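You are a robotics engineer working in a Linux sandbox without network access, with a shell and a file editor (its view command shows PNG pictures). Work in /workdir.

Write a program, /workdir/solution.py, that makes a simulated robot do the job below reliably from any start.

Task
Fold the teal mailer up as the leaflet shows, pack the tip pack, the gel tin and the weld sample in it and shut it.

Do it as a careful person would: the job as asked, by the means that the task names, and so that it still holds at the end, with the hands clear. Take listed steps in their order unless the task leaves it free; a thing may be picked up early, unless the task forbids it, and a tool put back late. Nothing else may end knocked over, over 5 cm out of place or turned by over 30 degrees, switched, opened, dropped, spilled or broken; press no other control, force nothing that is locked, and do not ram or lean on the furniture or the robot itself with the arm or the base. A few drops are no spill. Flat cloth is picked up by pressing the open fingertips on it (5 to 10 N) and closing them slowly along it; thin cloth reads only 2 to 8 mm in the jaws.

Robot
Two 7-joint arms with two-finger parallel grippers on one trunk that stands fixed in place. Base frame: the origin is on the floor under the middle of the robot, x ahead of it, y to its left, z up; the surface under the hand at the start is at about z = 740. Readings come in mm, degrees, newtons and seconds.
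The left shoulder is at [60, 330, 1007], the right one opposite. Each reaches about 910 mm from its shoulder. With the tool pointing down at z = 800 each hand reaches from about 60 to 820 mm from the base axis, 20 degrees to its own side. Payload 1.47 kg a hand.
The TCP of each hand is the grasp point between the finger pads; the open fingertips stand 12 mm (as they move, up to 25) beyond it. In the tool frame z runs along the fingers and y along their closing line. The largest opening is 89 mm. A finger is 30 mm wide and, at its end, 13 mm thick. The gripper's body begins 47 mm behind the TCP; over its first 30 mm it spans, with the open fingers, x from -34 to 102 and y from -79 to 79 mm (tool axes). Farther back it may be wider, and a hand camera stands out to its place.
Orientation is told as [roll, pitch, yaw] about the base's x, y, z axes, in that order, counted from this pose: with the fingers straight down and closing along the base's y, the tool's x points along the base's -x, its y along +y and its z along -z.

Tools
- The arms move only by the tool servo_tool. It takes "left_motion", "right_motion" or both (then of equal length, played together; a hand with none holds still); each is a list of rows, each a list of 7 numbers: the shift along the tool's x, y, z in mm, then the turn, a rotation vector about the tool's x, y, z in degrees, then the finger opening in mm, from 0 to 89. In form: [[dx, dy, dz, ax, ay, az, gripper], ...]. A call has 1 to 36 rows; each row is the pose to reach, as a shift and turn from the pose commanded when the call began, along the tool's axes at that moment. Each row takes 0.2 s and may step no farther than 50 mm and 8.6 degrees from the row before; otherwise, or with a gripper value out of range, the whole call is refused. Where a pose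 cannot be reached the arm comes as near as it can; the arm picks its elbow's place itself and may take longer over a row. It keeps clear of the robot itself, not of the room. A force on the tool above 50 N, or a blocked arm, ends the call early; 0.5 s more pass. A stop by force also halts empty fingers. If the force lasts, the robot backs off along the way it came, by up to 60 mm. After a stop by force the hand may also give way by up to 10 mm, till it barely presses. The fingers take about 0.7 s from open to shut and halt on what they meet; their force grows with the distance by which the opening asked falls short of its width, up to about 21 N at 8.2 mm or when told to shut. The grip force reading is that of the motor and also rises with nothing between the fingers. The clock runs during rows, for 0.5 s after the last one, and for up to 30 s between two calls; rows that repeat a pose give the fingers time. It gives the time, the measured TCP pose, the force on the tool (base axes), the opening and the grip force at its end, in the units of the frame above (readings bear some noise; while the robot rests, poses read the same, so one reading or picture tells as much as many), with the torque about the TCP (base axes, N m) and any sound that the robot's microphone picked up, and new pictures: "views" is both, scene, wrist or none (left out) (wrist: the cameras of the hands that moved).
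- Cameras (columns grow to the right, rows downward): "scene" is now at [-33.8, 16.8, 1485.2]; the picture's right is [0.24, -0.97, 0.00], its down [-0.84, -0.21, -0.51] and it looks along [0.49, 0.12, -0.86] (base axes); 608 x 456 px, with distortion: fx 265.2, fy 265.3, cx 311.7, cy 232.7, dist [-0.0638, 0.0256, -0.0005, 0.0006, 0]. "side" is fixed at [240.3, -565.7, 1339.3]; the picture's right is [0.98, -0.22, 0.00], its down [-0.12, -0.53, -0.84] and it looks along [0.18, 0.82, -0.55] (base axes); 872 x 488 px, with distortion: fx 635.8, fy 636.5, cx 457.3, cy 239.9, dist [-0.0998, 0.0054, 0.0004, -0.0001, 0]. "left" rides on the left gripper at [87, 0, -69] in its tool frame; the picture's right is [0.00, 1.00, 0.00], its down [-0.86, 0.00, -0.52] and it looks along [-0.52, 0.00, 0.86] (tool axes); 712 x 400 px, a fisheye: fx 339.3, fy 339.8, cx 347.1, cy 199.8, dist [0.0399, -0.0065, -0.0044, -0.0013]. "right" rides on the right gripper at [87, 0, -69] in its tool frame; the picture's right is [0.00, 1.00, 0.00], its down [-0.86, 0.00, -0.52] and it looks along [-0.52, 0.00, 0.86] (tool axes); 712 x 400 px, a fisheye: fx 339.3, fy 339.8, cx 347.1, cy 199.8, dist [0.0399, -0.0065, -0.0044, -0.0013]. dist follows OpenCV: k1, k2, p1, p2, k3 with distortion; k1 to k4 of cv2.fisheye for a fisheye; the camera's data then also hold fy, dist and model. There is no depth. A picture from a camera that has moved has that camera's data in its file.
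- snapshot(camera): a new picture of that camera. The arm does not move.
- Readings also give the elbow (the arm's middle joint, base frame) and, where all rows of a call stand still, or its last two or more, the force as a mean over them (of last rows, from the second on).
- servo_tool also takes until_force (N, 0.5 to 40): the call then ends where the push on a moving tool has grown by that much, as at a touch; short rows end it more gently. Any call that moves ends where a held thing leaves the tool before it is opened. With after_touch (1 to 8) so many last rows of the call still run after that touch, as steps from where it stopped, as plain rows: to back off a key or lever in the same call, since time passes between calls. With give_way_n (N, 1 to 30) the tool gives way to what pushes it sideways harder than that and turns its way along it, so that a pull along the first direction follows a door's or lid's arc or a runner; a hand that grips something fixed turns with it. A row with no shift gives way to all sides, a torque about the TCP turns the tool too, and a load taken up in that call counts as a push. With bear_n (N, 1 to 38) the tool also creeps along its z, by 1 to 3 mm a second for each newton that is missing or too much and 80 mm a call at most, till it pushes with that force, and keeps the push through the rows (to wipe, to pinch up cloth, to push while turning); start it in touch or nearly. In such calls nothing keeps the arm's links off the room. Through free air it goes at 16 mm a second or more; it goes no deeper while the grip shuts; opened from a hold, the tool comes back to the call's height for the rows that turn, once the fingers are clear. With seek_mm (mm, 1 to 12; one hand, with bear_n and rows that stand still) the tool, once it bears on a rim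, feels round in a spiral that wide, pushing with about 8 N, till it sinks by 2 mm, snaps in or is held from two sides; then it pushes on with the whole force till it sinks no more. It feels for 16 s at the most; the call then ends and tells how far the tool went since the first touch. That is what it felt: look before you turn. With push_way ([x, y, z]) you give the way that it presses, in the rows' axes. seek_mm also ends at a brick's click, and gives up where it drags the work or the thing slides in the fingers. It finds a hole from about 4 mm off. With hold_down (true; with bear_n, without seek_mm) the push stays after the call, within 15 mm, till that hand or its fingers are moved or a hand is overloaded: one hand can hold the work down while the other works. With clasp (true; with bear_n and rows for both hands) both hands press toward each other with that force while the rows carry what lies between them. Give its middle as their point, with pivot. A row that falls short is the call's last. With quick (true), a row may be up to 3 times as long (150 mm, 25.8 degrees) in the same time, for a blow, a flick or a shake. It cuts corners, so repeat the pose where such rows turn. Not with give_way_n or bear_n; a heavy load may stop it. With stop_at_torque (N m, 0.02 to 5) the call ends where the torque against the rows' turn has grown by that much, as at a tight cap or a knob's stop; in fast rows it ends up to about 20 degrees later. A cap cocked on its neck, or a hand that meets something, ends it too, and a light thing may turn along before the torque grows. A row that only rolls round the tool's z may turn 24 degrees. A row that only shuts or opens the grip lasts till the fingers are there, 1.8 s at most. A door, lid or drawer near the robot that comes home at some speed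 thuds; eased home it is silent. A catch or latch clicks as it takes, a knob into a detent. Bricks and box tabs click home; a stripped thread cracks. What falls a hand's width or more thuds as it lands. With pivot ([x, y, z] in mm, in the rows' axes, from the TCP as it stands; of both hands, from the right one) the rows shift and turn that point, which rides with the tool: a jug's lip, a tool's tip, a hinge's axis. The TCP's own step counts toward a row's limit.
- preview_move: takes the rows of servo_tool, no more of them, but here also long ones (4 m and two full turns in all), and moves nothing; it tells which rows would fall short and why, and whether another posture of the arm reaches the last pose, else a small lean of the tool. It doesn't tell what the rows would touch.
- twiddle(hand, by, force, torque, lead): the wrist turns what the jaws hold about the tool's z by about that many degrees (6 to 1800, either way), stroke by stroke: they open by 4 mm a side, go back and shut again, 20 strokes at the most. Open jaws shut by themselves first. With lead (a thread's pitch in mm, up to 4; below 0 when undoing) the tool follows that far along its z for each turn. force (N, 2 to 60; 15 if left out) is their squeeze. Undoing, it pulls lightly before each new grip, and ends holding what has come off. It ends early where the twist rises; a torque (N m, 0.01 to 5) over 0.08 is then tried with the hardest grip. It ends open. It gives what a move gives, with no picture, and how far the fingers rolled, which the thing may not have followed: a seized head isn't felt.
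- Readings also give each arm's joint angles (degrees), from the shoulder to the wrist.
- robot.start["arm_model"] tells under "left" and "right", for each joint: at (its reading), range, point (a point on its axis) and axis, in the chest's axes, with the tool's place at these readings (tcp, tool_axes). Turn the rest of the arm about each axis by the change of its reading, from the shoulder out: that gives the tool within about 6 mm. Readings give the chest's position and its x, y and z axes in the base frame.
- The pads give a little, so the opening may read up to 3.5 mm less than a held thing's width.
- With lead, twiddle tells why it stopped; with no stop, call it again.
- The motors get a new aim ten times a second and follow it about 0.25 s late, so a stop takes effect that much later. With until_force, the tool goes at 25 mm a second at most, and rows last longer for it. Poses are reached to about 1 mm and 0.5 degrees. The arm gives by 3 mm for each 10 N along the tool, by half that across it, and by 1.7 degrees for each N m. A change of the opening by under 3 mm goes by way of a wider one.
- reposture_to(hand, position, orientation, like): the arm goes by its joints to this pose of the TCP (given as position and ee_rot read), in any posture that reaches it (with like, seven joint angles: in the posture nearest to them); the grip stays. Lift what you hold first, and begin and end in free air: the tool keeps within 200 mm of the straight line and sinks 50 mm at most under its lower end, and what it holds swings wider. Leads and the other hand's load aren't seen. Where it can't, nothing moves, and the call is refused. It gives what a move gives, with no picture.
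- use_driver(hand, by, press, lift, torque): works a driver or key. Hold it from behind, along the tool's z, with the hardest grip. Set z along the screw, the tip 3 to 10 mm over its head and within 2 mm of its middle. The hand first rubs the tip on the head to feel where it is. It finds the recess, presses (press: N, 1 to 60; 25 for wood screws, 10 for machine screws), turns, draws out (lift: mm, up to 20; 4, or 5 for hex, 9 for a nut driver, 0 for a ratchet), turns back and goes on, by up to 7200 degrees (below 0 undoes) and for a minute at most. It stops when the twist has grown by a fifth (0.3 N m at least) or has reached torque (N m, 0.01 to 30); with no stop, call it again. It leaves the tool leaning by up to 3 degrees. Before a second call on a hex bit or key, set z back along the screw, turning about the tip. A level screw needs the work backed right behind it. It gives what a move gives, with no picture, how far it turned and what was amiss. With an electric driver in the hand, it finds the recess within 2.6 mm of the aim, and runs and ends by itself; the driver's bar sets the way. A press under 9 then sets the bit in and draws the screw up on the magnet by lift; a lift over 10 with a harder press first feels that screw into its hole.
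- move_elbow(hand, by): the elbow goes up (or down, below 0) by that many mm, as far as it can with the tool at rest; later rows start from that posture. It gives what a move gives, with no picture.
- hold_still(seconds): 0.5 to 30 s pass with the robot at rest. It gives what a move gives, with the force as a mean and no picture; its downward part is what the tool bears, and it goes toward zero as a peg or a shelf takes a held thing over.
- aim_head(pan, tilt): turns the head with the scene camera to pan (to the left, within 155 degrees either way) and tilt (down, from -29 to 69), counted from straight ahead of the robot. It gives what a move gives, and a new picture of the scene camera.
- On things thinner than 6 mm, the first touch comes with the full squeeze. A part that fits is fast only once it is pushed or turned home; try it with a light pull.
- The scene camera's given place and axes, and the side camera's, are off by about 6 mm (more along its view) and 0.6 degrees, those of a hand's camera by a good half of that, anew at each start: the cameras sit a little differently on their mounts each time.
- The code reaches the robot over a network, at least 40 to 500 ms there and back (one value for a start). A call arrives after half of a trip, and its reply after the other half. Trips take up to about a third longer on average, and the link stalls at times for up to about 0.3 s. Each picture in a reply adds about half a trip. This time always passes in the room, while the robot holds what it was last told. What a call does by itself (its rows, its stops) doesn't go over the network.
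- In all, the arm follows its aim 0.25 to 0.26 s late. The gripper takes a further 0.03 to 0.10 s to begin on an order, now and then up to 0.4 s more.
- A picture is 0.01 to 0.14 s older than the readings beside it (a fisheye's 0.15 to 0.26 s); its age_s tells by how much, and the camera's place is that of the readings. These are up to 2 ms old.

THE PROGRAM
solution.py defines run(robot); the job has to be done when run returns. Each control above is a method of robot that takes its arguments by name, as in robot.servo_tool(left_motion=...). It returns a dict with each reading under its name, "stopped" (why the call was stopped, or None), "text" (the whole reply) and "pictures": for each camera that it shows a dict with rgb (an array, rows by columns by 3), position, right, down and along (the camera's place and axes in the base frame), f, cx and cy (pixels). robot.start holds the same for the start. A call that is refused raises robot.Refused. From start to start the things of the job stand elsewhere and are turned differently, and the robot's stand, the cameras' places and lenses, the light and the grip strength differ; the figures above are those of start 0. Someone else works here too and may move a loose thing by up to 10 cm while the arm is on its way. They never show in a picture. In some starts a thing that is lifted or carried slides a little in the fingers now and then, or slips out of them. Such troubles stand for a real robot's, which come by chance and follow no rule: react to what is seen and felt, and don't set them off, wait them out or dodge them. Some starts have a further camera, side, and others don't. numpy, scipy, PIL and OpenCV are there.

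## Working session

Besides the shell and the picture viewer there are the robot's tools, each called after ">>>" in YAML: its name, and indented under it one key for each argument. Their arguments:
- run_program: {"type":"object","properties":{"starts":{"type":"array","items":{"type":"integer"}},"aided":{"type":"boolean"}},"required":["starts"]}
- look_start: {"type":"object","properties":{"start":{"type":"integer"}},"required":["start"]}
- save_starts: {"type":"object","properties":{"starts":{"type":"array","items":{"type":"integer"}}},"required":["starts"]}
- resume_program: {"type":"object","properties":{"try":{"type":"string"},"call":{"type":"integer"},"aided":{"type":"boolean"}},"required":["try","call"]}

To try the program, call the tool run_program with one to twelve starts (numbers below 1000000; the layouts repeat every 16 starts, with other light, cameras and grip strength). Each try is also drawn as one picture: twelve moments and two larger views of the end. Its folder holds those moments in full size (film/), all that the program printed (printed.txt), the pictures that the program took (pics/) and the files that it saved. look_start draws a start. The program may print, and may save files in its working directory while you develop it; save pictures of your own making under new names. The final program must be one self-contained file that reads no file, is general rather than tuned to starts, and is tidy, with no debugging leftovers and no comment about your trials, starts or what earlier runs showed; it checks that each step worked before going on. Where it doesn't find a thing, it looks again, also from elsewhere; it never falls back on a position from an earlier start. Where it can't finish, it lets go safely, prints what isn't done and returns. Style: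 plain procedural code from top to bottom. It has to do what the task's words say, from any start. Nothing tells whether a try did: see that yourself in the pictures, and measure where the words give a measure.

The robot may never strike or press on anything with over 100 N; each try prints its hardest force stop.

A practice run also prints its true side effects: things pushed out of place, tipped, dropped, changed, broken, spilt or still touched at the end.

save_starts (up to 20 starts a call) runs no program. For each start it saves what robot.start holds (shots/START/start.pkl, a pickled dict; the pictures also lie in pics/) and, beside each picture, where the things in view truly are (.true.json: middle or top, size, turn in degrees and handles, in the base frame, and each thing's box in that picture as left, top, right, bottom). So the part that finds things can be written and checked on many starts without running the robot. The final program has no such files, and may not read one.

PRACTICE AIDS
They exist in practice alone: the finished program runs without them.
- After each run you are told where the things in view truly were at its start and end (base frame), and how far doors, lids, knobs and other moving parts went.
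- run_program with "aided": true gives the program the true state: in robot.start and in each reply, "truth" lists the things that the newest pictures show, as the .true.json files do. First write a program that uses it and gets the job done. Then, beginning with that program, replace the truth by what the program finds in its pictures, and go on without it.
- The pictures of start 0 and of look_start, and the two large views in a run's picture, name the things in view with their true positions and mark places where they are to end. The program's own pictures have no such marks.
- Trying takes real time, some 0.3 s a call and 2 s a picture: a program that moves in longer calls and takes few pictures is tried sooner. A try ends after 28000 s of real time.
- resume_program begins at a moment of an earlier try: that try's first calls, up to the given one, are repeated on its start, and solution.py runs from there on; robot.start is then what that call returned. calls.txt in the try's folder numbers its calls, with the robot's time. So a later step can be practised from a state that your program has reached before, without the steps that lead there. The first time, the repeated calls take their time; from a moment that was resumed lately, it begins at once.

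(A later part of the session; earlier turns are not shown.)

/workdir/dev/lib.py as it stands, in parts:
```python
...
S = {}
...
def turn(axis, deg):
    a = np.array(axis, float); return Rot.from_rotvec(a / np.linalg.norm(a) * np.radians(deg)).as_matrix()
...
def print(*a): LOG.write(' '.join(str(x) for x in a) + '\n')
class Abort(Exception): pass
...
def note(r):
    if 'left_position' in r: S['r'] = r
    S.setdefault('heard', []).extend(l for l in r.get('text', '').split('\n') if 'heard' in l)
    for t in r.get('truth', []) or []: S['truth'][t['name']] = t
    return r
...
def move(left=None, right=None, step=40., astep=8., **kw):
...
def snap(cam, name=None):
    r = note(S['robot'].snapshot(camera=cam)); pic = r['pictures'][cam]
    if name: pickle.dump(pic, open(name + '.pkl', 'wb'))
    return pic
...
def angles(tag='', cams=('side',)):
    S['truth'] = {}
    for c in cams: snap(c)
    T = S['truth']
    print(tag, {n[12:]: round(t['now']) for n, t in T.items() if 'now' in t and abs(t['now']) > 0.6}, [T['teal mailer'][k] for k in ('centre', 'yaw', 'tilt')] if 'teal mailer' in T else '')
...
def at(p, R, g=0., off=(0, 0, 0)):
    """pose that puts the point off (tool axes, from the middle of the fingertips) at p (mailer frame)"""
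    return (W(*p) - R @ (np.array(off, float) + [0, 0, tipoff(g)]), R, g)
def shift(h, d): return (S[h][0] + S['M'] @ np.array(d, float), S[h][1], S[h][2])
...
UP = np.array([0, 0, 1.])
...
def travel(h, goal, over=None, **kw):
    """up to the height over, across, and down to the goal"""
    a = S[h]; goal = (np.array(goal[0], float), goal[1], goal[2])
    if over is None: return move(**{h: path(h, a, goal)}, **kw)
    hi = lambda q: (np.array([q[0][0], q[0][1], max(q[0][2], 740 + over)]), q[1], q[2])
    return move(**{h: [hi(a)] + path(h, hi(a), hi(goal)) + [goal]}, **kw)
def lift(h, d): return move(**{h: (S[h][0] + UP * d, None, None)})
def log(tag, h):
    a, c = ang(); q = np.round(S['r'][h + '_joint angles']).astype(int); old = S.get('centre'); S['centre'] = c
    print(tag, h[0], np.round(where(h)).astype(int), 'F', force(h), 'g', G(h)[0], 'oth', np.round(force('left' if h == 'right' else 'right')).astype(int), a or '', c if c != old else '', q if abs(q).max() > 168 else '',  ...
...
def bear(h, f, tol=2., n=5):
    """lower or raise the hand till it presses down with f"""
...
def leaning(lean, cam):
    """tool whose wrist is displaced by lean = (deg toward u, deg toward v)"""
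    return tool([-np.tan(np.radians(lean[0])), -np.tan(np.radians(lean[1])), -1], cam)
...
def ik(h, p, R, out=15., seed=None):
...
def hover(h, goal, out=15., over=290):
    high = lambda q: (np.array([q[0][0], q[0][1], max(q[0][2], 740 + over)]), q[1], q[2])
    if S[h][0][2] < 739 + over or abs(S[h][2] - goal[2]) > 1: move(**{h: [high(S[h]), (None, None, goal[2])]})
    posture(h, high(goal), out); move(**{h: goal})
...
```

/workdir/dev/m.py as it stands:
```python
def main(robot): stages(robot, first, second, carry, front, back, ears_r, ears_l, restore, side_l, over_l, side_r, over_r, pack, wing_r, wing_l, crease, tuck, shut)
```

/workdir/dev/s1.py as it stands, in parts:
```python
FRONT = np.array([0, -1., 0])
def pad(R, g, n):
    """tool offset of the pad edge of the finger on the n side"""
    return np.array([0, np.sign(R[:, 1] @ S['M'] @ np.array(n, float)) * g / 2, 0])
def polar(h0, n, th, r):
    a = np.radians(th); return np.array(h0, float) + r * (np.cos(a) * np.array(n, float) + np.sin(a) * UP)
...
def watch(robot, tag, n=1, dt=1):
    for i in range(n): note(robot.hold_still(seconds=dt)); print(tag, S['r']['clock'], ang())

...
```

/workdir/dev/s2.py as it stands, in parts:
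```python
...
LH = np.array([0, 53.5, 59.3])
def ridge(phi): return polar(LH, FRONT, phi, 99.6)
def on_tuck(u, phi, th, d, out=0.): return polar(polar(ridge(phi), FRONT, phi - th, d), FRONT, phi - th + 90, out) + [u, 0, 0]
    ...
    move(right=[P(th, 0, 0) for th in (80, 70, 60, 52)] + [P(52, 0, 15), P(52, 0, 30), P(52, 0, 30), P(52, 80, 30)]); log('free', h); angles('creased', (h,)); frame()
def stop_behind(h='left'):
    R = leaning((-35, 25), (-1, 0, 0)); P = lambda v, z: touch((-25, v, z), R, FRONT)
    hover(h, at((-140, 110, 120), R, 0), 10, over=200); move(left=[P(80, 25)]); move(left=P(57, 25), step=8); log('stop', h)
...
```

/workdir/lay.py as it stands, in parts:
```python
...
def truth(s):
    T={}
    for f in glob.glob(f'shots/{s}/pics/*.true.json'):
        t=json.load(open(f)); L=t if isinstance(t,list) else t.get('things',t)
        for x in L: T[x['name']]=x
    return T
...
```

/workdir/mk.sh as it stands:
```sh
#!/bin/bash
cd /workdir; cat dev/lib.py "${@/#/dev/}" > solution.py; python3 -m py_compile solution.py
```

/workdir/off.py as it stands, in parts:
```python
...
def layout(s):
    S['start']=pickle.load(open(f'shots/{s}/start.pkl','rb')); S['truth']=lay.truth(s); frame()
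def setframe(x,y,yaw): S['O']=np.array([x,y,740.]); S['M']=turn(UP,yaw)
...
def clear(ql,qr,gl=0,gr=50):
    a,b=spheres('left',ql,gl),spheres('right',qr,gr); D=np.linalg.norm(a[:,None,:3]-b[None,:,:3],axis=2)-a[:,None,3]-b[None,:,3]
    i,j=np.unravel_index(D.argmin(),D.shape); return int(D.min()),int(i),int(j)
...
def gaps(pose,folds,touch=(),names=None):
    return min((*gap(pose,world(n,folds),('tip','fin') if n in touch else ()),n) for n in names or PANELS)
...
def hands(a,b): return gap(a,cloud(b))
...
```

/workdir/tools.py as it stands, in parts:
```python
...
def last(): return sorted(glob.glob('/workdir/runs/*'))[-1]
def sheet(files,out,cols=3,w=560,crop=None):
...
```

View /workdir/tmp/a.png

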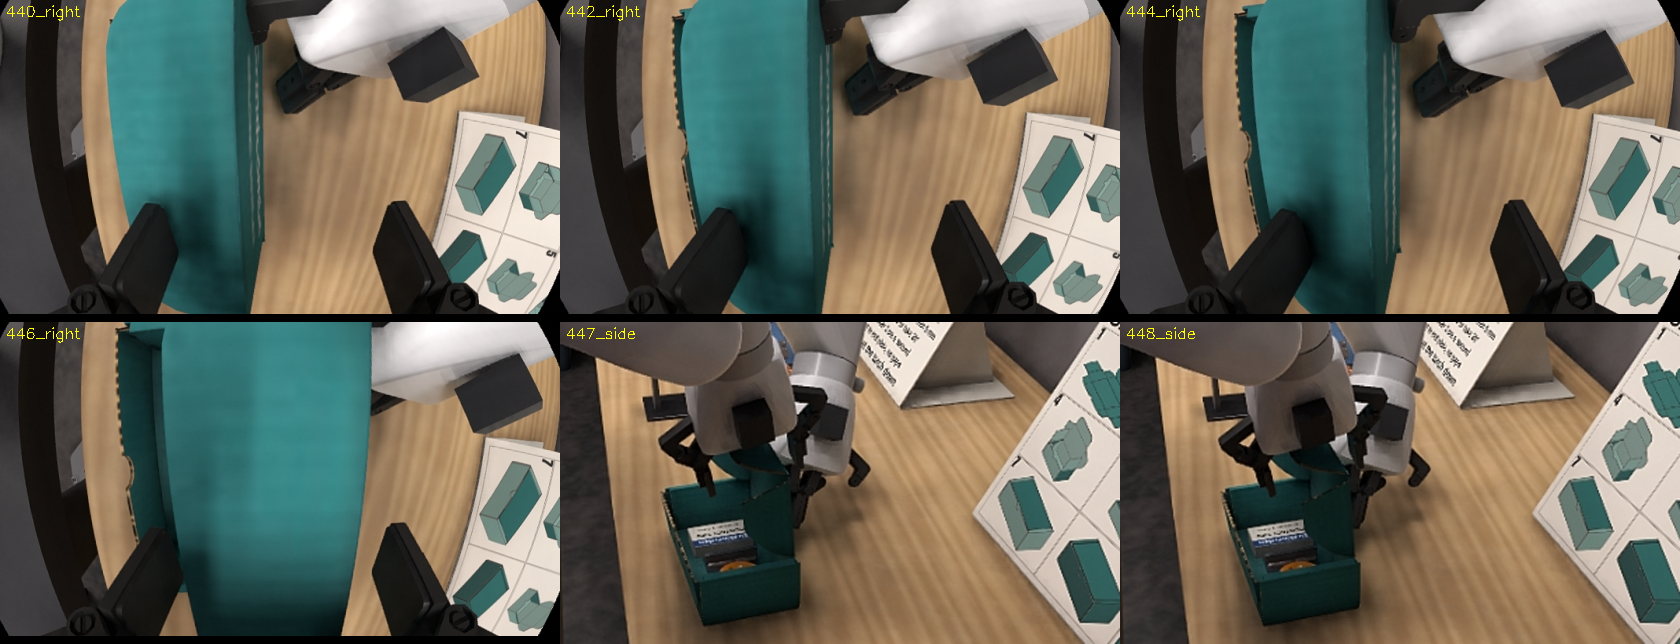

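```bash
cd /workdir && python3 - <<'EOF'
s=open('dev/s2.py').read()
a=s.index('def stop_behind'); 
s=s[:a]+'''def stop_pose(v, up=0):
    R = leaning((-20, 35), (0, 1, 0)); c = np.array([-15, 0, 30. + up])
    c[1] = v - min((S['M'].T @ R @ [x, y, 0])[1] for x in (-15, 15) for y in (-48, 48)); return at(c, R, 89)
def stop_behind(h='left'):
    p = stop_pose(95, 60); hover(h, (p[0] + S['M'] @ [-120, 0, 0], p[1], 89), 10, over=200); move(left=[p, stop_pose(70)]); move(left=stop_pose(55), step=8); log('stop', h)
def roof(phi, th, lam, u=10, d=30, out=1.4):
    f = on_tuck(u, phi, th, d, out); y = polar((0, 0, 0), -FRONT, lam, 1); n = polar((0, 0, 0), FRONT, phi + 90, 1)
    g = ((LH - f) @ n + 1.4) / (y @ n)
    if phi - th > lam - 5: g = (ridge(phi) - f) @ y + 5
    R = leaning((0, -lam), (-1, 0, 0)); return at(f + y * g / 2, R, g)
ROOF = ((89, 55, -5), (86, 70, -5), (83, 82, -8), (80, 92, -10), (75, 100, -10), (68, 105, -8), (60, 108, -5), (50, 110, 0), (40, 110, 5), (30, 110, 10), (22, 108, 12))
def tuck(robot):
    h = 'right'; p = roof(89, 50, -5, out=10)
    lift(h, 50); travel(h, (p[0] + UP * 60, *p[1:])); move(right=p, step=15); log('over', h)
    for a, b in ((0, 3), (3, 5), (5, 7), (7, 9), (9, 11)):
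        move(right=[roof(*x) for x in ROOF[a:b]], step=8); log('tuck', h)
    snap(h); snap('side')
    if S['truth']['teal mailer tuck flap']['now'] < 85: raise Abort()
def shut(robot):
    h = 'right'
    def P(phi, a, lam, g):
        R = leaning((0, -lam), (-1, 0, 0)); return at(polar(polar(LH, FRONT, phi, 99.6 - a), FRONT, phi + 90, 1.4) + [10, 0, 0], R, g, pad(R, g, -FRONT))
    move(right=[P(21, 42, 8, 52), P(20, 40, 3, 62), P(19, 36, 0, 70), P(19, 30, 0, 70)], step=4); log('eased', h)
    for phi in (13, 8, 3):
        move(right=P(phi, 25, 0, 70), step=4); log('press', h)
    snap(h); bear(h, 8); log('pressed', h); note(robot.hold_still(seconds=3)); move(right=shift(h, (0, 0, 60)), step=10); log('off', h)
    watch(robot, 'w', 2, 10); angles('shut', (h, 'side'))
'''
open('dev/s2.py','w').write(s)
EOF
cat > t1.py <<'EOF'
exec(open('off.py').read()); exec(open('dev/s2.py').read())
layout(0); setframe(364,246,-89)
F={'front wall':83,'back wall':88,'lid':0,'tuck flap':0}
for s in ('left','right'): F.update({s+' outer wall':90,s+' wall top':80,s+' inner wall':100,s+' front ear':90,s+' back ear':90,s+' lid wing':94})
sp=stop_pose(55); print(gaps(sp,F,('back wall',)), [ (np.round(S['M'].T@(sp[0]+sp[1]@[0,y,12]-S['O']))) for y in (-48,48)])
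ql,e=ik('left',*sp[:2],10); print(ql,e)
for x in ROOF:
    p=roof(*x); F['lid']=92-x[0]; F['tuck flap']=x[1]; q,e=ik('right',*p[:2],25)
    print(x,round(p[2]),gaps(p,F,('lid','tuck flap')),hands(p,sp),clear(ql,q,89,p[2]),q.round())
EOF
python3 t1.py
```

```text
(4, 'tip1', 'lid') [array([-60.,  67.,  13.]), array([30., 67., 46.])]
[-19.7  29.1  20.9 115.6   8.7  71.   -8.6] 4.73795823784696e-13
(89, 55, -5) 31 (33, 'link-1', 'tuck flap') (39, 'fin1') (-7, 20, 40) [ 42.  51.  31.  51. -19.  86. -25.]
(86, 70, -5) 34 (39, 'link-1', 'tuck flap') (38, 'tip1') (3, 20, 40) [ 41.  49.  32.  55. -20.  83. -24.]
(83, 82, -8) 35 (40, 'link1', 'lid') (35, 'kb1') (7, 19, 24) [ 41.  51.  32.  54. -17.  84. -25.]
(80, 92, -10) 33 (33, 'link1', 'lid') (30, 'kb1') (8, 19, 24) [ 41.  51.  32.  54. -15.  84. -26.]
(75, 100, -10) 34 (28, 'link1', 'lid') (28, 'kb1') (10, 19, 24) [ 40.  51.  32.  58. -16.  82. -25.]
(68, 105, -8) 35 (26, 'link1', 'lid') (30, 'kb1') (14, 19, 27) [ 39.  48.  33.  64. -18.  77. -23.]
(60, 108, -5) 37 (26, 'link1', 'lid') (33, 'kb1') (16, 18, 26) [ 38.  46.  35.  70. -21.  73. -20.]
(50, 110, 0) 39 (23, 'link-1', 'lid') (39, 'kb1') (21, 17, 25) [ 37.  44.  37.  77. -27.  67. -14.]
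(40, 110, 5) 43 (21, 'link-1', 'lid') (45, 'kb1') (27, 17, 25) [ 37.  43.  38.  83. -33.  63.  -9.]
(30, 110, 10) 47 (18, 'link-1', 'lid') (48, 'kb1') (40, 17, 25) [ 37.  42.  38.  87. -40.  60.  -3.]
(22, 108, 12) 54 (11, 'tip-1', 'front wall') (45, 'kb1') (44, 48, 48) [ 38.  43.  38.  88. -43.  58.   0.]
```

```bash
cd /workdir && python3 - <<'EOF'
s=open('dev/s2.py').read()
s=s.replace("""    R = leaning((0, -lam), (-1, 0, 0)); return at(f + y * g / 2, R, g)""","""    return at(f + y * g / 2, rolled(lam), g, (-15, 0, 0))
def rolled(lam): return turn(S['M'][:, 0], lam) @ leaning((15, 0), (-1, 0, 0))""")
s=s.replace("R = leaning((0, -lam), (-1, 0, 0)); return at(polar(polar(LH, FRONT, phi, 99.6 - a), FRONT, phi + 90, 1.4) + [10, 0, 0], R, g, pad(R, g, -FRONT))","R = rolled(lam); return at(polar(polar(LH, FRONT, phi, 99.6 - a), FRONT, phi + 90, 1.4) + [15, 0, 0], R, g, pad(R, g, -FRONT) + [-15, 0, 0])")
s=s.replace("u=10, d=30","u=15, d=30")
open('dev/s2.py','w').write(s)
EOF
python3 t1.py; ./mk.sh s1.py s2.py m.py && ./rs 47 wing_l
```

```text
(4, 'tip1', 'lid') [array([-60.,  67.,  13.]), array([30., 67., 46.])]
[-19.7  29.1  20.9 115.6   8.7  71.   -8.6] 4.73795823784696e-13
(89, 55, -5) 31 (32, 'link-1', 'tuck flap') (38, 'tip1') (-12, 19, 40) [ 27.  40.  40.  78. -14.  60. -27.]
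(86, 70, -5) 34 (38, 'link-1', 'tuck flap') (36, 'tip1') (-4, 19, 40) [ 27.  39.  40.  80. -14.  58. -26.]
(83, 82, -8) 35 (39, 'link1', 'lid') (33, 'tip1') (2, 20, 40) [ 27.  40.  39.  80. -11.  59. -27.]
(80, 92, -10) 33 (31, 'link1', 'lid') (32, 'tip1') (7, 20, 40) [ 27.  41.  39.  80.  -9.  59. -28.]
(75, 100, -10) 34 (26, 'link1', 'lid') (32, 'fin1') (16, 20, 40) [ 27.  41.  39.  82.  -9.  57. -28.]
(68, 105, -8) 35 (25, 'link1', 'lid') (36, 'fin1') (29, 20, 40) [ 26.  40.  40.  86. -12.  54. -26.]
(60, 108, -5) 37 (25, 'link1', 'lid') (39, 'kb1') (43, 31, 47) [ 26.  39.  42.  90. -16.  50. -22.]
(50, 110, 0) 39 (23, 'link-1', 'lid') (44, 'kb1') (47, 31, 47) [ 25.  37.  43.  96. -24.  44. -16.]
(40, 110, 5) 43 (20, 'link-1', 'lid') (49, 'kb1') (51, 31, 47) [ 25.  37.  44. 100. -34.  40.  -8.]
(30, 110, 10) 47 (18, 'link-1', 'lid') (52, 'kb1') (52, 31, 46) [ 26.  37.  44. 102. -44.  38.  -0.]
(22, 108, 12) 54 (11, 'tip-1', 'front wall') (47, 'tip1') (47, 31, 46) [ 28.  38.  41. 103. -47.  36.   3.]
try 047_start0 call (0.0, 354)
```

>>> resume_program:
  try: "047_start0"
  call: 354
  aided: true

```text
start 0: the program ran to its end; ended at 794 s after 44 calls; force stops 0; side effects: none; picture: runs/051_start0/film.png
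truly, at the start (base frame, mm): teal mailer middle [403.0, 233.0, 741.0], turned -86.0 degrees; tip pack middle [325.0, -50.0, 748.0], turned 165.0 degrees; teal mailer inside top [407.0, 234.0, 743.0], turned -86.0 degrees; gel tin middle [529.0, 3.0, 749.0], turned -124.0 degrees; weld sample middle [588.0, -79.0, 749.0], turned 147.0 degrees; teal mailer right inner wall middle [416.0, 48.0, 741.0], turned to -0.0 degrees (shut 90.0, open 0.0); teal mailer right wall top middle [414.0, 79.0, 741.0], turned to -0.0 degrees (shut 90.0, open 0.0); teal mailer right outer wall middle [412.0, 111.0, 741.0], turned to -0.0 degrees (shut 90.0, open 0.0); teal mailer right back ear middle [490.0, 127.0, 741.0], turned to 0.0 degrees (shut 90.0, open 0.0); teal mailer back wall middle [483.0, 239.0, 741.0], turned to -0.0 degrees (shut 90.0, open 0.0); teal mailer left back ear middle [474.0, 351.0, 741.0], turned to 0.0 degrees (shut 90.0, open 0.0); teal mailer left outer wall middle [394.0, 356.0, 741.0], turned to -0.0 degrees (shut 90.0, open 0.0); teal mailer right front ear middle [332.0, 116.0, 741.0], turned to -0.0 degrees (shut 90.0, open 0.0); teal mailer lid middle [562.0, 245.0, 741.0], turned to -0.0 degrees (shut 90.0, open 0.0); teal mailer left wall top middle [392.0, 388.0, 741.0], turned to -0.0 degrees (shut 90.0, open 0.0); teal mailer front wall middle [323.0, 228.0, 741.0], turned to 0.0 degrees (shut 90.0, open 0.0)
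truly, at the end (base frame, mm): teal mailer middle [351.0, 244.0, 741.0], turned -93.0 degrees; tip pack middle [354.0, 289.0, 751.0], turned 176.0 degrees; gel tin middle [352.0, 201.0, 752.0], turned -70.0 degrees; teal mailer tuck flap middle [299.0, 247.0, 856.0], turned to 53.7 degrees (shut 90.0, open 0.0); teal mailer back wall middle [402.0, 242.0, 771.0], turned to 91.3 degrees (shut 90.0, open 0.0); teal mailer lid middle [362.0, 244.0, 831.0], turned to 49.4 degrees (shut 90.0, open 0.0); teal mailer left inner wall middle [355.0, 330.0, 773.0], turned to 102.5 degrees (shut 90.0, open 0.0); teal mailer right lid wing middle [345.0, 164.0, 815.0], turned to 94.3 degrees (shut 90.0, open 0.0); teal mailer left outer wall middle [355.0, 338.0, 771.0], turned to 89.7 degrees (shut 90.0, open 0.0); teal mailer left wall top middle [355.0, 334.0, 800.0], turned to 76.6 degrees (shut 90.0, open 0.0); teal mailer left lid wing middle [353.0, 324.0, 815.0], turned to 95.1 degrees (shut 90.0, open 0.0); teal mailer front wall middle [295.0, 247.0, 770.0], turned to 82.1 degrees (shut 90.0, open 0.0); teal mailer right wall top middle [347.0, 154.0, 800.0], turned to 78.3 degrees (shut 90.0, open 0.0); teal mailer left front ear middle [322.0, 336.0, 772.0], turned to 89.4 degrees (shut 90.0, open 0.0); teal mailer right front ear middle [314.0, 156.0, 772.0], turned to 89.7 degrees (shut 90.0, open 0.0); teal mailer right inner wall middle [347.0, 158.0, 773.0], turned to 100.8 degrees (shut 90.0, open 0.0)
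truly, parts that move: teal mailer right inner wall turns from 90 (shut) to 0 (open) degrees: -0 at the start, -0 to 100.8 on the way, 100.8 at the end; teal mailer right wall top turns from 90 (shut) to 0 (open) degrees: -0 at the start, -0 to 78.4 on the way, 78.3 at the end; teal mailer right outer wall turns from 90 (shut) to 0 (open) degrees: -0 at the start, -0 to 89.6 on the way, 89.6 at the end; teal mailer right back ear turns from 90 (shut) to 0 (open) degrees: 0 at the start, 0 to 0 on the way, 0 at the end; teal mailer back wall turns from 90 (shut) to 0 (open) degrees: -0 at the start, -0 to 91.3 on the way, 91.3 at the end; teal mailer left back ear turns from 90 (shut) to 0 (open) degrees: 0 at the start, 0 to 89.4 on the way, 89.4 at the end; teal mailer left outer wall turns from 90 (shut) to 0 (open) degrees: -0 at the start, -0 to 89.7 on the way, 89.7 at the end; teal mailer right front ear turns from 90 (shut) to 0 (open) degrees: -0 at the start, -0 to 89.7 on the way, 89.7 at the end
```

```bash
cd /workdir && ./lg 1 | tail -36
```

```text
== /workdir/runs/051_start0
posture L 0.0 [-33 24 24 93 3 101 -14]
stop l [-16 71 29] F [ 0.6 -0.3 -0.5] g 88.2 oth [ 0 1 -1] {L top:77} [364, 246, 741], -89, 0] 
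posture R 0.0 [-39 24 91 121 15 26 -58]
above r [ 98 50 245] F [0.3 0.1 1.4] g 40.1 oth [ 0 1 -1] 
grasp r [ 42 52 189] F [-0.6 0. 0.5] g 2.8 oth [1 1 0] {tuck flap:-1, lid:3} [366, 245, 742], -89, 0] 
bent r [ 41 38 185] F [ 1.7 -1.4 1.9] g 3.0 oth [-1 1 0] {tuck flap:27} [368, 246, 742], -89, 0] 
bent r [ 42 26 174] F [ 1.9 -1.4 2.8] g 3.0 oth [ 0 2 -1] {tuck flap:58, R top:78} [369, 246, 741], -89, 0] 
bent r [ 42 23 159] F [ 0.3 -0.8 2.3] g 3.0 oth [1 1 0] {tuck flap:88} 
free r [ 99 -15 210] F [ 0.6 0.4 -0.8] g 29.9 oth [0 0 0] [368, 246, 741], -89, 0] 
creased {bk:88, lid:3, L inner:102, L lid wing:95, L top:77, L outer:90, L fr ear:89, R inner:101, R lid wing:94, fr:83, R top:78} [368, 246, 741], -89, 0]
== checkpoint crease 735.4
over r [ 1 49 188] F [0.1 0.1 0. ] g 24.8 oth [ 0 0 -1] {tuck flap:49} 
tuck r [ -1 30 164] F [-1.3 -0.5 2.5] g 34.3 oth [0 0 0] {tuck flap:71, lid:11} 
tuck r [ -1 18 149] F [ 0.5 -0.2 3.9] g 34.8 oth [ 0 -1 -1] {bk:91, tuck flap:93, lid:15} 
tuck r [ -1 1 130] F [ 1.3 -2.1 5.7] g 37.0 oth [0 0 0] {tuck flap:106, lid:29} 
tuck r [ -1 -14 104] F [-0.6 -2.2 5. ] g 44.0 oth [-1 2 0] {lid:46} [371, 245, 741], -88, 0] 
tuck r [ -2 -16 80] F [ 0.6 -3.3 5.7] g 57.0 oth [-1 3 0] {lid:60} 
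== checkpoint tuck 753.4
eased r [ 0 -45 88] F [0.4 0.4 2.5] g 70.7 oth [ 1 1 -1] {tuck flap:66} [354, 244, 741], -92, 0] 
press r [ 0 -52 83] F [-1.2 1.6 2.2] g 70.7 oth [1 0 0] {tuck flap:61, lid:68} [351, 244, 741], -93, 0] 
press r [ 0 -54 77] F [ 0.2 -0.3 3. ] g 70.7 oth [0 0 0] {lid:75} 
press r [ -1 -54 71] F [1.9 1.5 5.6] g 71.1 oth [ 0 -1 0] {lid:81, tuck flap:54} 
pressed r [ -1 -53 70] F [1.1 1.1 6.4] g 71.4 oth [0 0 0] {lid:82, tuck flap:48} 
off r [ -1 -54 126] F [ 0.3 -0.5 -0.1] g 70.0 oth [ 0 -1 1] {tuck flap:54, lid:49} 
w 780.2 ({}, [351, 244, 741], -93, 0])
w 791.0 ({}, [351, 244, 741], -93, 0])
shut {tuck flap:54, bk:91, lid:49, L inner:102, R lid wing:94, L outer:90, L top:77, L lid wing:95, fr:82, R top:78, L fr ear:89} [351, 244, 741], -93, 0]
== checkpoint shut 793.4
```

```bash
cd /workdir && python3 - <<'EOF'
s=open('dev/s2.py').read()
s=s.replace("u=15, d=30, out=1.4):\n","u=15, out=1.4):\n    d = np.interp(phi, [15, 60, 80], [21, 27, 31])\n")
a=s.index('ROOF = '); b=s.index('def tuck')
s=s[:a]+"ROOF = ((89, 55, -5), (86, 70, -5), (83, 82, -8), (80, 92, -10), (74, 100, -10), (66, 105, -7), (57, 108, -2), (46, 109, 5), (35, 109, 11), (25, 108, 16), (15, 106, 21))\n"+s[b:]
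s=s.replace("move(right=[P(21, 42, 8, 52), P(20, 40, 3, 62), P(19, 36, 0, 70), P(19, 30, 0, 70)], step=4)","move(right=[P(14, 32, 15, 38), P(13, 32, 7, 48), P(12, 31, 0, 58), P(11, 30, 0, 70)], step=4)")
s=s.replace("for phi in (13, 8, 3):","for phi in (6, 2):")
open('dev/s2.py','w').write(s)
EOF
python3 t1.py | tail -5; ./mk.sh s1.py s2.py m.py && ./rs 51 crease
```

```text
(57, 108, -2) 33 (26, 'link1', 'lid') (46, 'kb1') (48, 19, 40) [ 25.  37.  43.  93. -21.  47. -19.]
(46, 109, 5) 33 (25, 'link-1', 'lid') (55, 'link1') (59, 31, 47) [ 25.  36.  45.  99. -33.  42.  -9.]
(35, 109, 11) 34 (24, 'link-1', 'lid') (63, 'link1') (66, 31, 47) [ 25.  36.  46. 103. -45.  39.   1.]
(25, 108, 16) 35 (22, 'tip-1', 'front wall') (68, 'tip1') (70, 48, 48) [ 29.  34.  41. 105. -52.  36.   8.]
(15, 106, 21) 37 (9, 'tip-1', 'front wall') (64, 'tip1') (67, 48, 48) [ 33.  35.  39. 107. -62.  35.  17.]
try 051_start0 call (0.0, 372)
```

>>> resume_program:
  try: "051_start0"
  call: 372
  aided: true

```text
start 0: the program ran to its end; ended at 795 s after 26 calls; force stops 0; side effects: none; picture: runs/052_start0/film.png
truly, at the start (base frame, mm): teal mailer middle [403.0, 233.0, 741.0], turned -86.0 degrees; tip pack middle [325.0, -50.0, 748.0], turned 165.0 degrees; teal mailer inside top [407.0, 234.0, 743.0], turned -86.0 degrees; gel tin middle [529.0, 3.0, 749.0], turned -124.0 degrees; weld sample middle [588.0, -79.0, 749.0], turned 147.0 degrees; teal mailer right inner wall middle [416.0, 48.0, 741.0], turned to -0.0 degrees (shut 90.0, open 0.0); teal mailer right wall top middle [414.0, 79.0, 741.0], turned to -0.0 degrees (shut 90.0, open 0.0); teal mailer right outer wall middle [412.0, 111.0, 741.0], turned to -0.0 degrees (shut 90.0,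 open 0.0); teal mailer right back ear middle [490.0, 127.0, 741.0], turned to 0.0 degrees (shut 90.0, open 0.0); teal mailer back wall middle [483.0, 239.0, 741.0], turned to -0.0 degrees (shut 90.0, open 0.0); teal mailer left back ear middle [474.0, 351.0, 741.0], turned to 0.0 degrees (shut 90.0, open 0.0); teal mailer left outer wall middle [394.0, 356.0, 741.0], turned to -0.0 degrees (shut 90.0, open 0.0); teal mailer right front ear middle [332.0, 116.0, 741.0], turned to -0.0 degrees (shut 90.0, open 0.0); teal mailer lid middle [562.0, 245.0, 741.0], turned to -0.0 degrees (shut 90.0, open 0.0); teal mailer left wall top middle [392.0, 388.0, 741.0], turned to -0.0 degrees (shut 90.0, open 0.0); teal mailer front wall middle [323.0, 228.0, 741.0], turned to 0.0 degrees (shut 90.0, open 0.0)
truly, at the end (base frame, mm): teal mailer middle [364.0, 245.0, 741.0], turned -90.0 degrees; teal mailer back wall middle [415.0, 245.0, 771.0], turned to 91.3 degrees (shut 90.0, open 0.0); teal mailer lid middle [365.0, 245.0, 797.0], turned to 91.3 degrees (shut 90.0, open 0.0); teal mailer left lid wing middle [365.0, 325.0, 776.0], turned to 95.1 degrees (shut 90.0, open 0.0); teal mailer left inner wall middle [364.0, 332.0, 773.0], turned to 102.6 degrees (shut 90.0, open 0.0); teal mailer front wall middle [309.0, 245.0, 770.0], turned to 82.3 degrees (shut 90.0, open 0.0); teal mailer tuck flap middle [315.0, 245.0, 769.0], turned to 88.0 degrees (shut 90.0, open 0.0); teal mailer left wall top middle [364.0, 335.0, 800.0], turned to 76.5 degrees (shut 90.0, open 0.0); teal mailer left outer wall middle [364.0, 339.0, 771.0], turned to 89.7 degrees (shut 90.0, open 0.0); teal mailer right wall top middle [365.0, 155.0, 800.0], turned to 78.2 degrees (shut 90.0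, open 0.0); teal mailer left front ear middle [331.0, 335.0, 772.0], turned to 89.4 degrees (shut 90.0, open 0.0); teal mailer right inner wall middle [365.0, 159.0, 773.0], turned to 101.0 degrees (shut 90.0, open 0.0); teal mailer right front ear middle [332.0, 155.0, 772.0], turned to 89.4 degrees (shut 90.0, open 0.0); teal mailer right outer wall middle [365.0, 152.0, 771.0], turned to 89.6 degrees (shut 90.0, open 0.0); leaflet middle [779.0, 77.0, 873.0], turned -86.0 degrees; practice torch middle [417.0, 670.0, 801.0], turned -90.0 degrees
truly, parts that move: teal mailer right inner wall turns from 90 (shut) to 0 (open) degrees: -0 at the start, -0 to 101 on the way, 101 at the end; teal mailer right wall top turns from 90 (shut) to 0 (open) degrees: -0 at the start, -0 to 78.4 on the way, 78.2 at the end; teal mailer right outer wall turns from 90 (shut) to 0 (open) degrees: -0 at the start, -0 to 89.6 on the way, 89.6 at the end; teal mailer right back ear turns from 90 (shut) to 0 (open) degrees: 0 at the start, 0 to 0 on the way, 0 at the end; teal mailer back wall turns from 90 (shut) to 0 (open) degrees: -0 at the start, -0 to 91.3 on the way, 91.3 at the end; teal mailer left back ear turns from 90 (shut) to 0 (open) degrees: 0 at the start, 0 to 89.5 on the way, 89.5 at the end; teal mailer left outer wall turns from 90 (shut) to 0 (open) degrees: -0 at the start, -0 to 89.7 on the way, 89.7 at the end; teal mailer right front ear turns from 90 (shut) to 0 (open) degrees: -0 at the start, -0 to 89.4 on the way, 89.4 at the end
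```

```bash
cd /workdir && ./lg 1 | tail -36; python3 -c "
import tools,glob
f=sorted(glob.glob(tools.last()+'/pics/*.png'))
tools.sheet(f[-5:],'tmp/a.png',3,560,crop=(300,100,700,330))
"
```

```text
== /workdir/runs/052_start0
over r [ 1 48 188] F [0.7 0.4 0.1] g 24.7 oth [0 1 0] {tuck flap:49} 
tuck r [ 0 30 163] F [ 0.1 -0.8 2. ] g 35.9 oth [ 0 0 -1] {tuck flap:75, lid:10} 
tuck r [ 0 18 147] F [ 1.7 -0.9 5.2] g 34.9 oth [0 0 0] {bk:91, tuck flap:95, lid:15} 
tuck r [ 0 0 129] F [-1.4 1.3 3.6] g 35.2 oth [0 0 0] {tuck flap:108, lid:26} [368, 245, 741], -89, 0] 
tuck r [ -1 -21 103] F [-0.8 -1.2 3.9] g 35.5 oth [1 0 0] {lid:50} 
tuck r [ 0 -27 75] F [-1.1 0.5 3.4] g 34.5 oth [0 2 1] {tuck flap:111, lid:73} [371, 245, 741], -88, 0] 
== checkpoint tuck 755.0
eased r [ -1 -46 81] F [-0.2 1.8 3. ] g 70.6 oth [0 0 0] {tuck flap:97} [366, 245, 741], -89, 0] 
press r [ -1 -54 74] F [0.1 1.6 3.1] g 70.6 oth [ 0 -1 0] {tuck flap:95, lid:80} [364, 245, 741], -90, 0] 
press r [ -1 -54 69] F [0.2 1.1 2.3] g 70.0 oth [0 0 0] {tuck flap:92, lid:85} 
pressed r [ -2 -52 61] F [0.7 0.9 6.9] g 70.5 oth [0 0 0] {tuck flap:88, lid:91} 
off r [ 0 -55 115] F [ 0.2 -0.9 0. ] g 69.6 oth [ 0 0 -1] 
w 781.7 ({}, [364, 245, 741], -90, 0])
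w 792.5 ({}, [364, 245, 741], -90, 0])
shut {bk:91, lid:91, L lid wing:95, L inner:103, fr:82, tuck flap:88, L top:76, L outer:90, R top:78, R lid wing:94, L fr ear:89} [364, 245, 741], -90, 0]
== checkpoint shut 794.8
```

View /workdir/tmp/a.png

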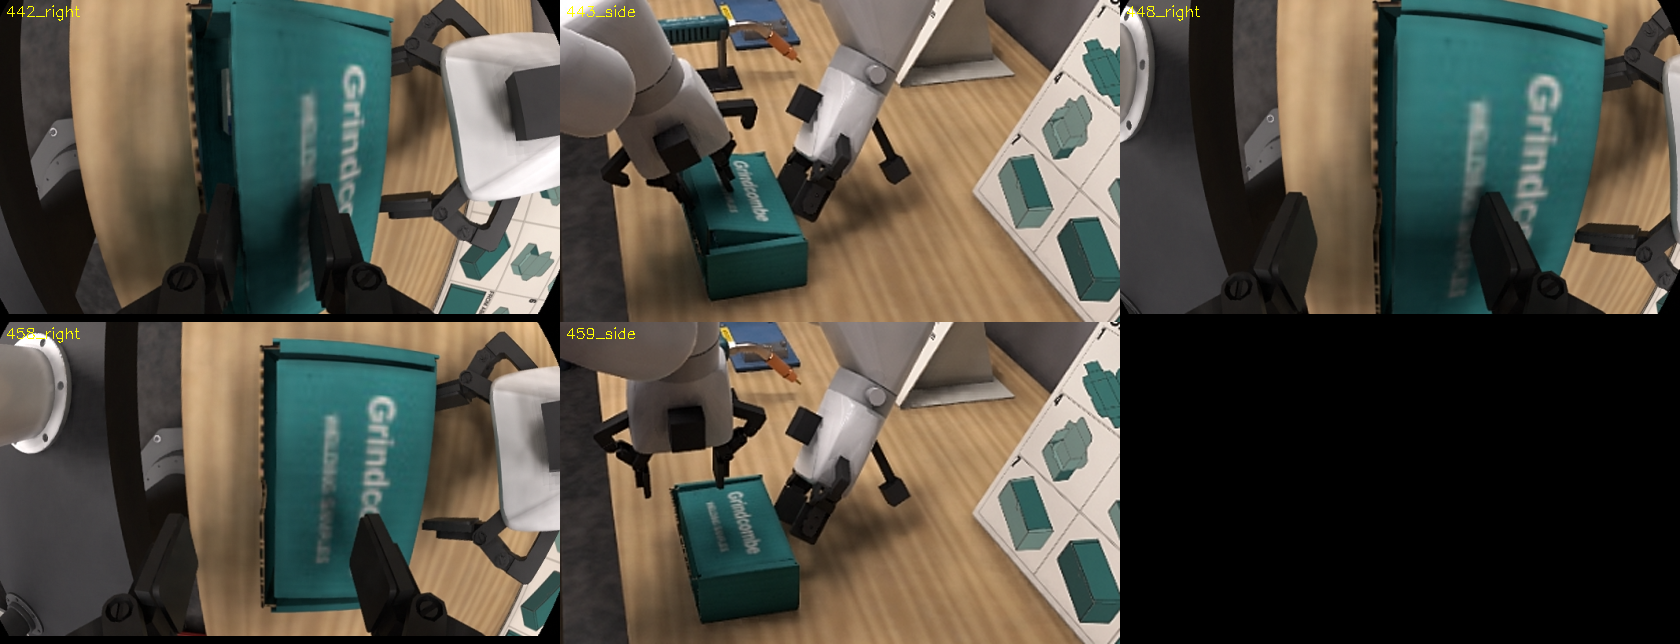

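```bash
cd /workdir && mkdir -p keep && cp dev/*.py keep/ && python3 lay.py
```

```text
(no output)
```

View /workdir/tmp/a.png

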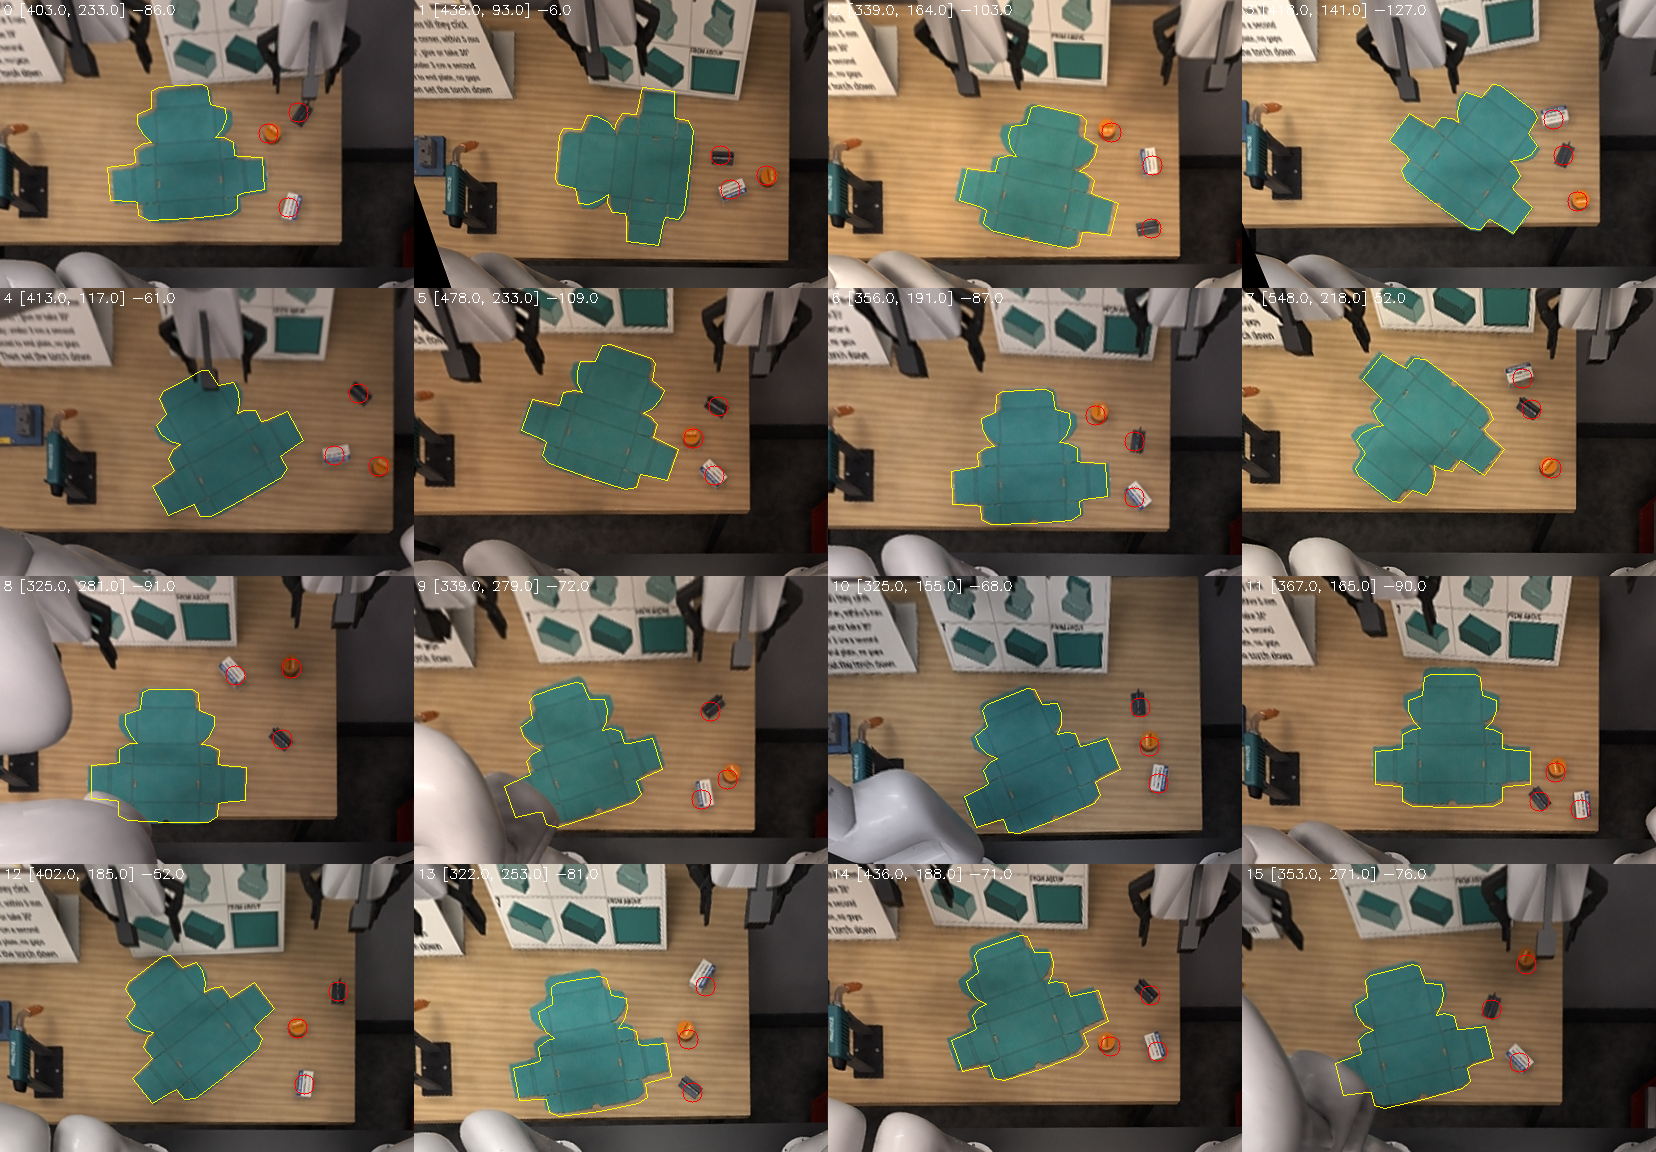

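```bash
cd /workdir && python3 -c "
import lay
for s in range(16):
    T=lay.truth(s)
    print(s,{n:(t['centre'],t['size'],t['yaw']) if s==0 else (*t['centre'][:2],t['yaw']) for n,t in T.items() if not n.startswith('teal mailer ')})
"; python3 -c "
import cv2,numpy as np
a=[cv2.resize(cv2.imread(f'/workdir/shots/{s}/pics/000_{c}.png')[y:y+200,x:x+260],None,fx=2,fy=2,interpolation=cv2.INTER_CUBIC) for s,c,x,y in ((0,'side',300,40),(4,'scene',0,90),(1,'scene',0,90))]
cv2.imwrite('/workdir/tmp/a.png',np.hstack(a))"
```

```text
0 {'teal mailer': ([403.0, 233.0, 741.0], [186.0, 103.0, 3.0], -86.0), 'tip pack': ([325.0, -50.0, 748.0], [70.0, 40.0, 17.0], 165.0), 'gel tin': ([529.0, 3.0, 749.0], [47.0, 47.0, 18.0], -124.0), 'weld sample': ([588.0, -79.0, 749.0], [60.0, 36.0, 19.0], 147.0)}
1 {'teal mailer': (438.0, 93.0, -6.0), 'tip pack': (375.0, -129.0, 112.0), 'gel tin': (412.0, -229.0, -172.0), 'weld sample': (469.0, -102.0, 88.0)}
2 {'teal mailer': (339.0, 164.0, -103.0), 'tip pack': (440.0, -152.0, 7.0), 'gel tin': (531.0, -38.0, 91.0), 'weld sample': (264.0, -149.0, 100.0)}
3 {'teal mailer': (418.0, 141.0, -127.0), 'tip pack': (567.0, -114.0, -78.0), 'gel tin': (341.0, -183.0, 98.0), 'weld sample': (468.0, -142.0, -24.0)}
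4 {'teal mailer': (413.0, 117.0, -61.0), 'tip pack': (434.0, -178.0, 100.0), 'gel tin': (403.0, -300.0, -118.0), 'weld sample': (608.0, -246.0, -131.0)}
5 {'teal mailer': (478.0, 233.0, -109.0), 'tip pack': (380.0, -85.0, 45.0), 'gel tin': (481.0, -25.0, -89.0), 'weld sample': (571.0, -97.0, -123.0)}
6 {'teal mailer': (356.0, 191.0, -87.0), 'tip pack': (318.0, -100.0, 40.0), 'gel tin': (546.0, 7.0, -179.0), 'weld sample': (474.0, -100.0, 172.0)}
7 {'teal mailer': (548.0, 218.0, 52.0), 'tip pack': (649.0, -30.0, -74.0), 'gel tin': (398.0, -109.0, -41.0), 'weld sample': (563.0, -55.0, -126.0)}
8 {'teal mailer': (325.0, 281.0, -91.0), 'tip pack': (623.0, 97.0, 41.0), 'gel tin': (642.0, -60.0, -179.0), 'weld sample': (447.0, -34.0, -133.0)}
9 {'teal mailer': (339.0, 279.0, -72.0), 'tip pack': (280.0, -48.0, 10.0), 'gel tin': (336.0, -122.0, -141.0), 'weld sample': (524.0, -73.0, -49.0)}
10 {'teal mailer': (325.0, 155.0, -68.0), 'tip pack': (324.0, -168.0, 170.0), 'gel tin': (426.0, -144.0, 2.0), 'weld sample': (534.0, -118.0, -175.0), 'leaflet': (720.0, 174.0, -92.0)}
11 {'teal mailer': (367.0, 165.0, -90.0), 'tip pack': (251.0, -191.0, -174.0), 'gel tin': (353.0, -122.0, 15.0), 'weld sample': (273.0, -77.0, -141.0)}
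12 {'teal mailer': (402.0, 185.0, -52.0), 'tip pack': (287.0, -97.0, -6.0), 'gel tin': (444.0, -77.0, -74.0), 'weld sample': (545.0, -191.0, 178.0)}
13 {'teal mailer': (322.0, 253.0, -81.0), 'tip pack': (559.0, -61.0, 146.0), 'gel tin': (412.0, -13.0, 152.0), 'weld sample': (265.0, -24.0, -129.0)}
14 {'teal mailer': (436.0, 188.0, -71.0), 'tip pack': (380.0, -166.0, -162.0), 'gel tin': (392.0, -34.0, -1.0), 'weld sample': (536.0, -146.0, -135.0), 'leaflet': (805.0, 221.0, -92.0)}
15 {'teal mailer': (353.0, 271.0, -76.0), 'tip pack': (348.0, -20.0, 45.0), 'gel tin': (620.0, -39.0, -23.0), 'weld sample': (495.0, 57.0, -20.0), 'practice torch': (417.0, 720.0, -90.0)}
```

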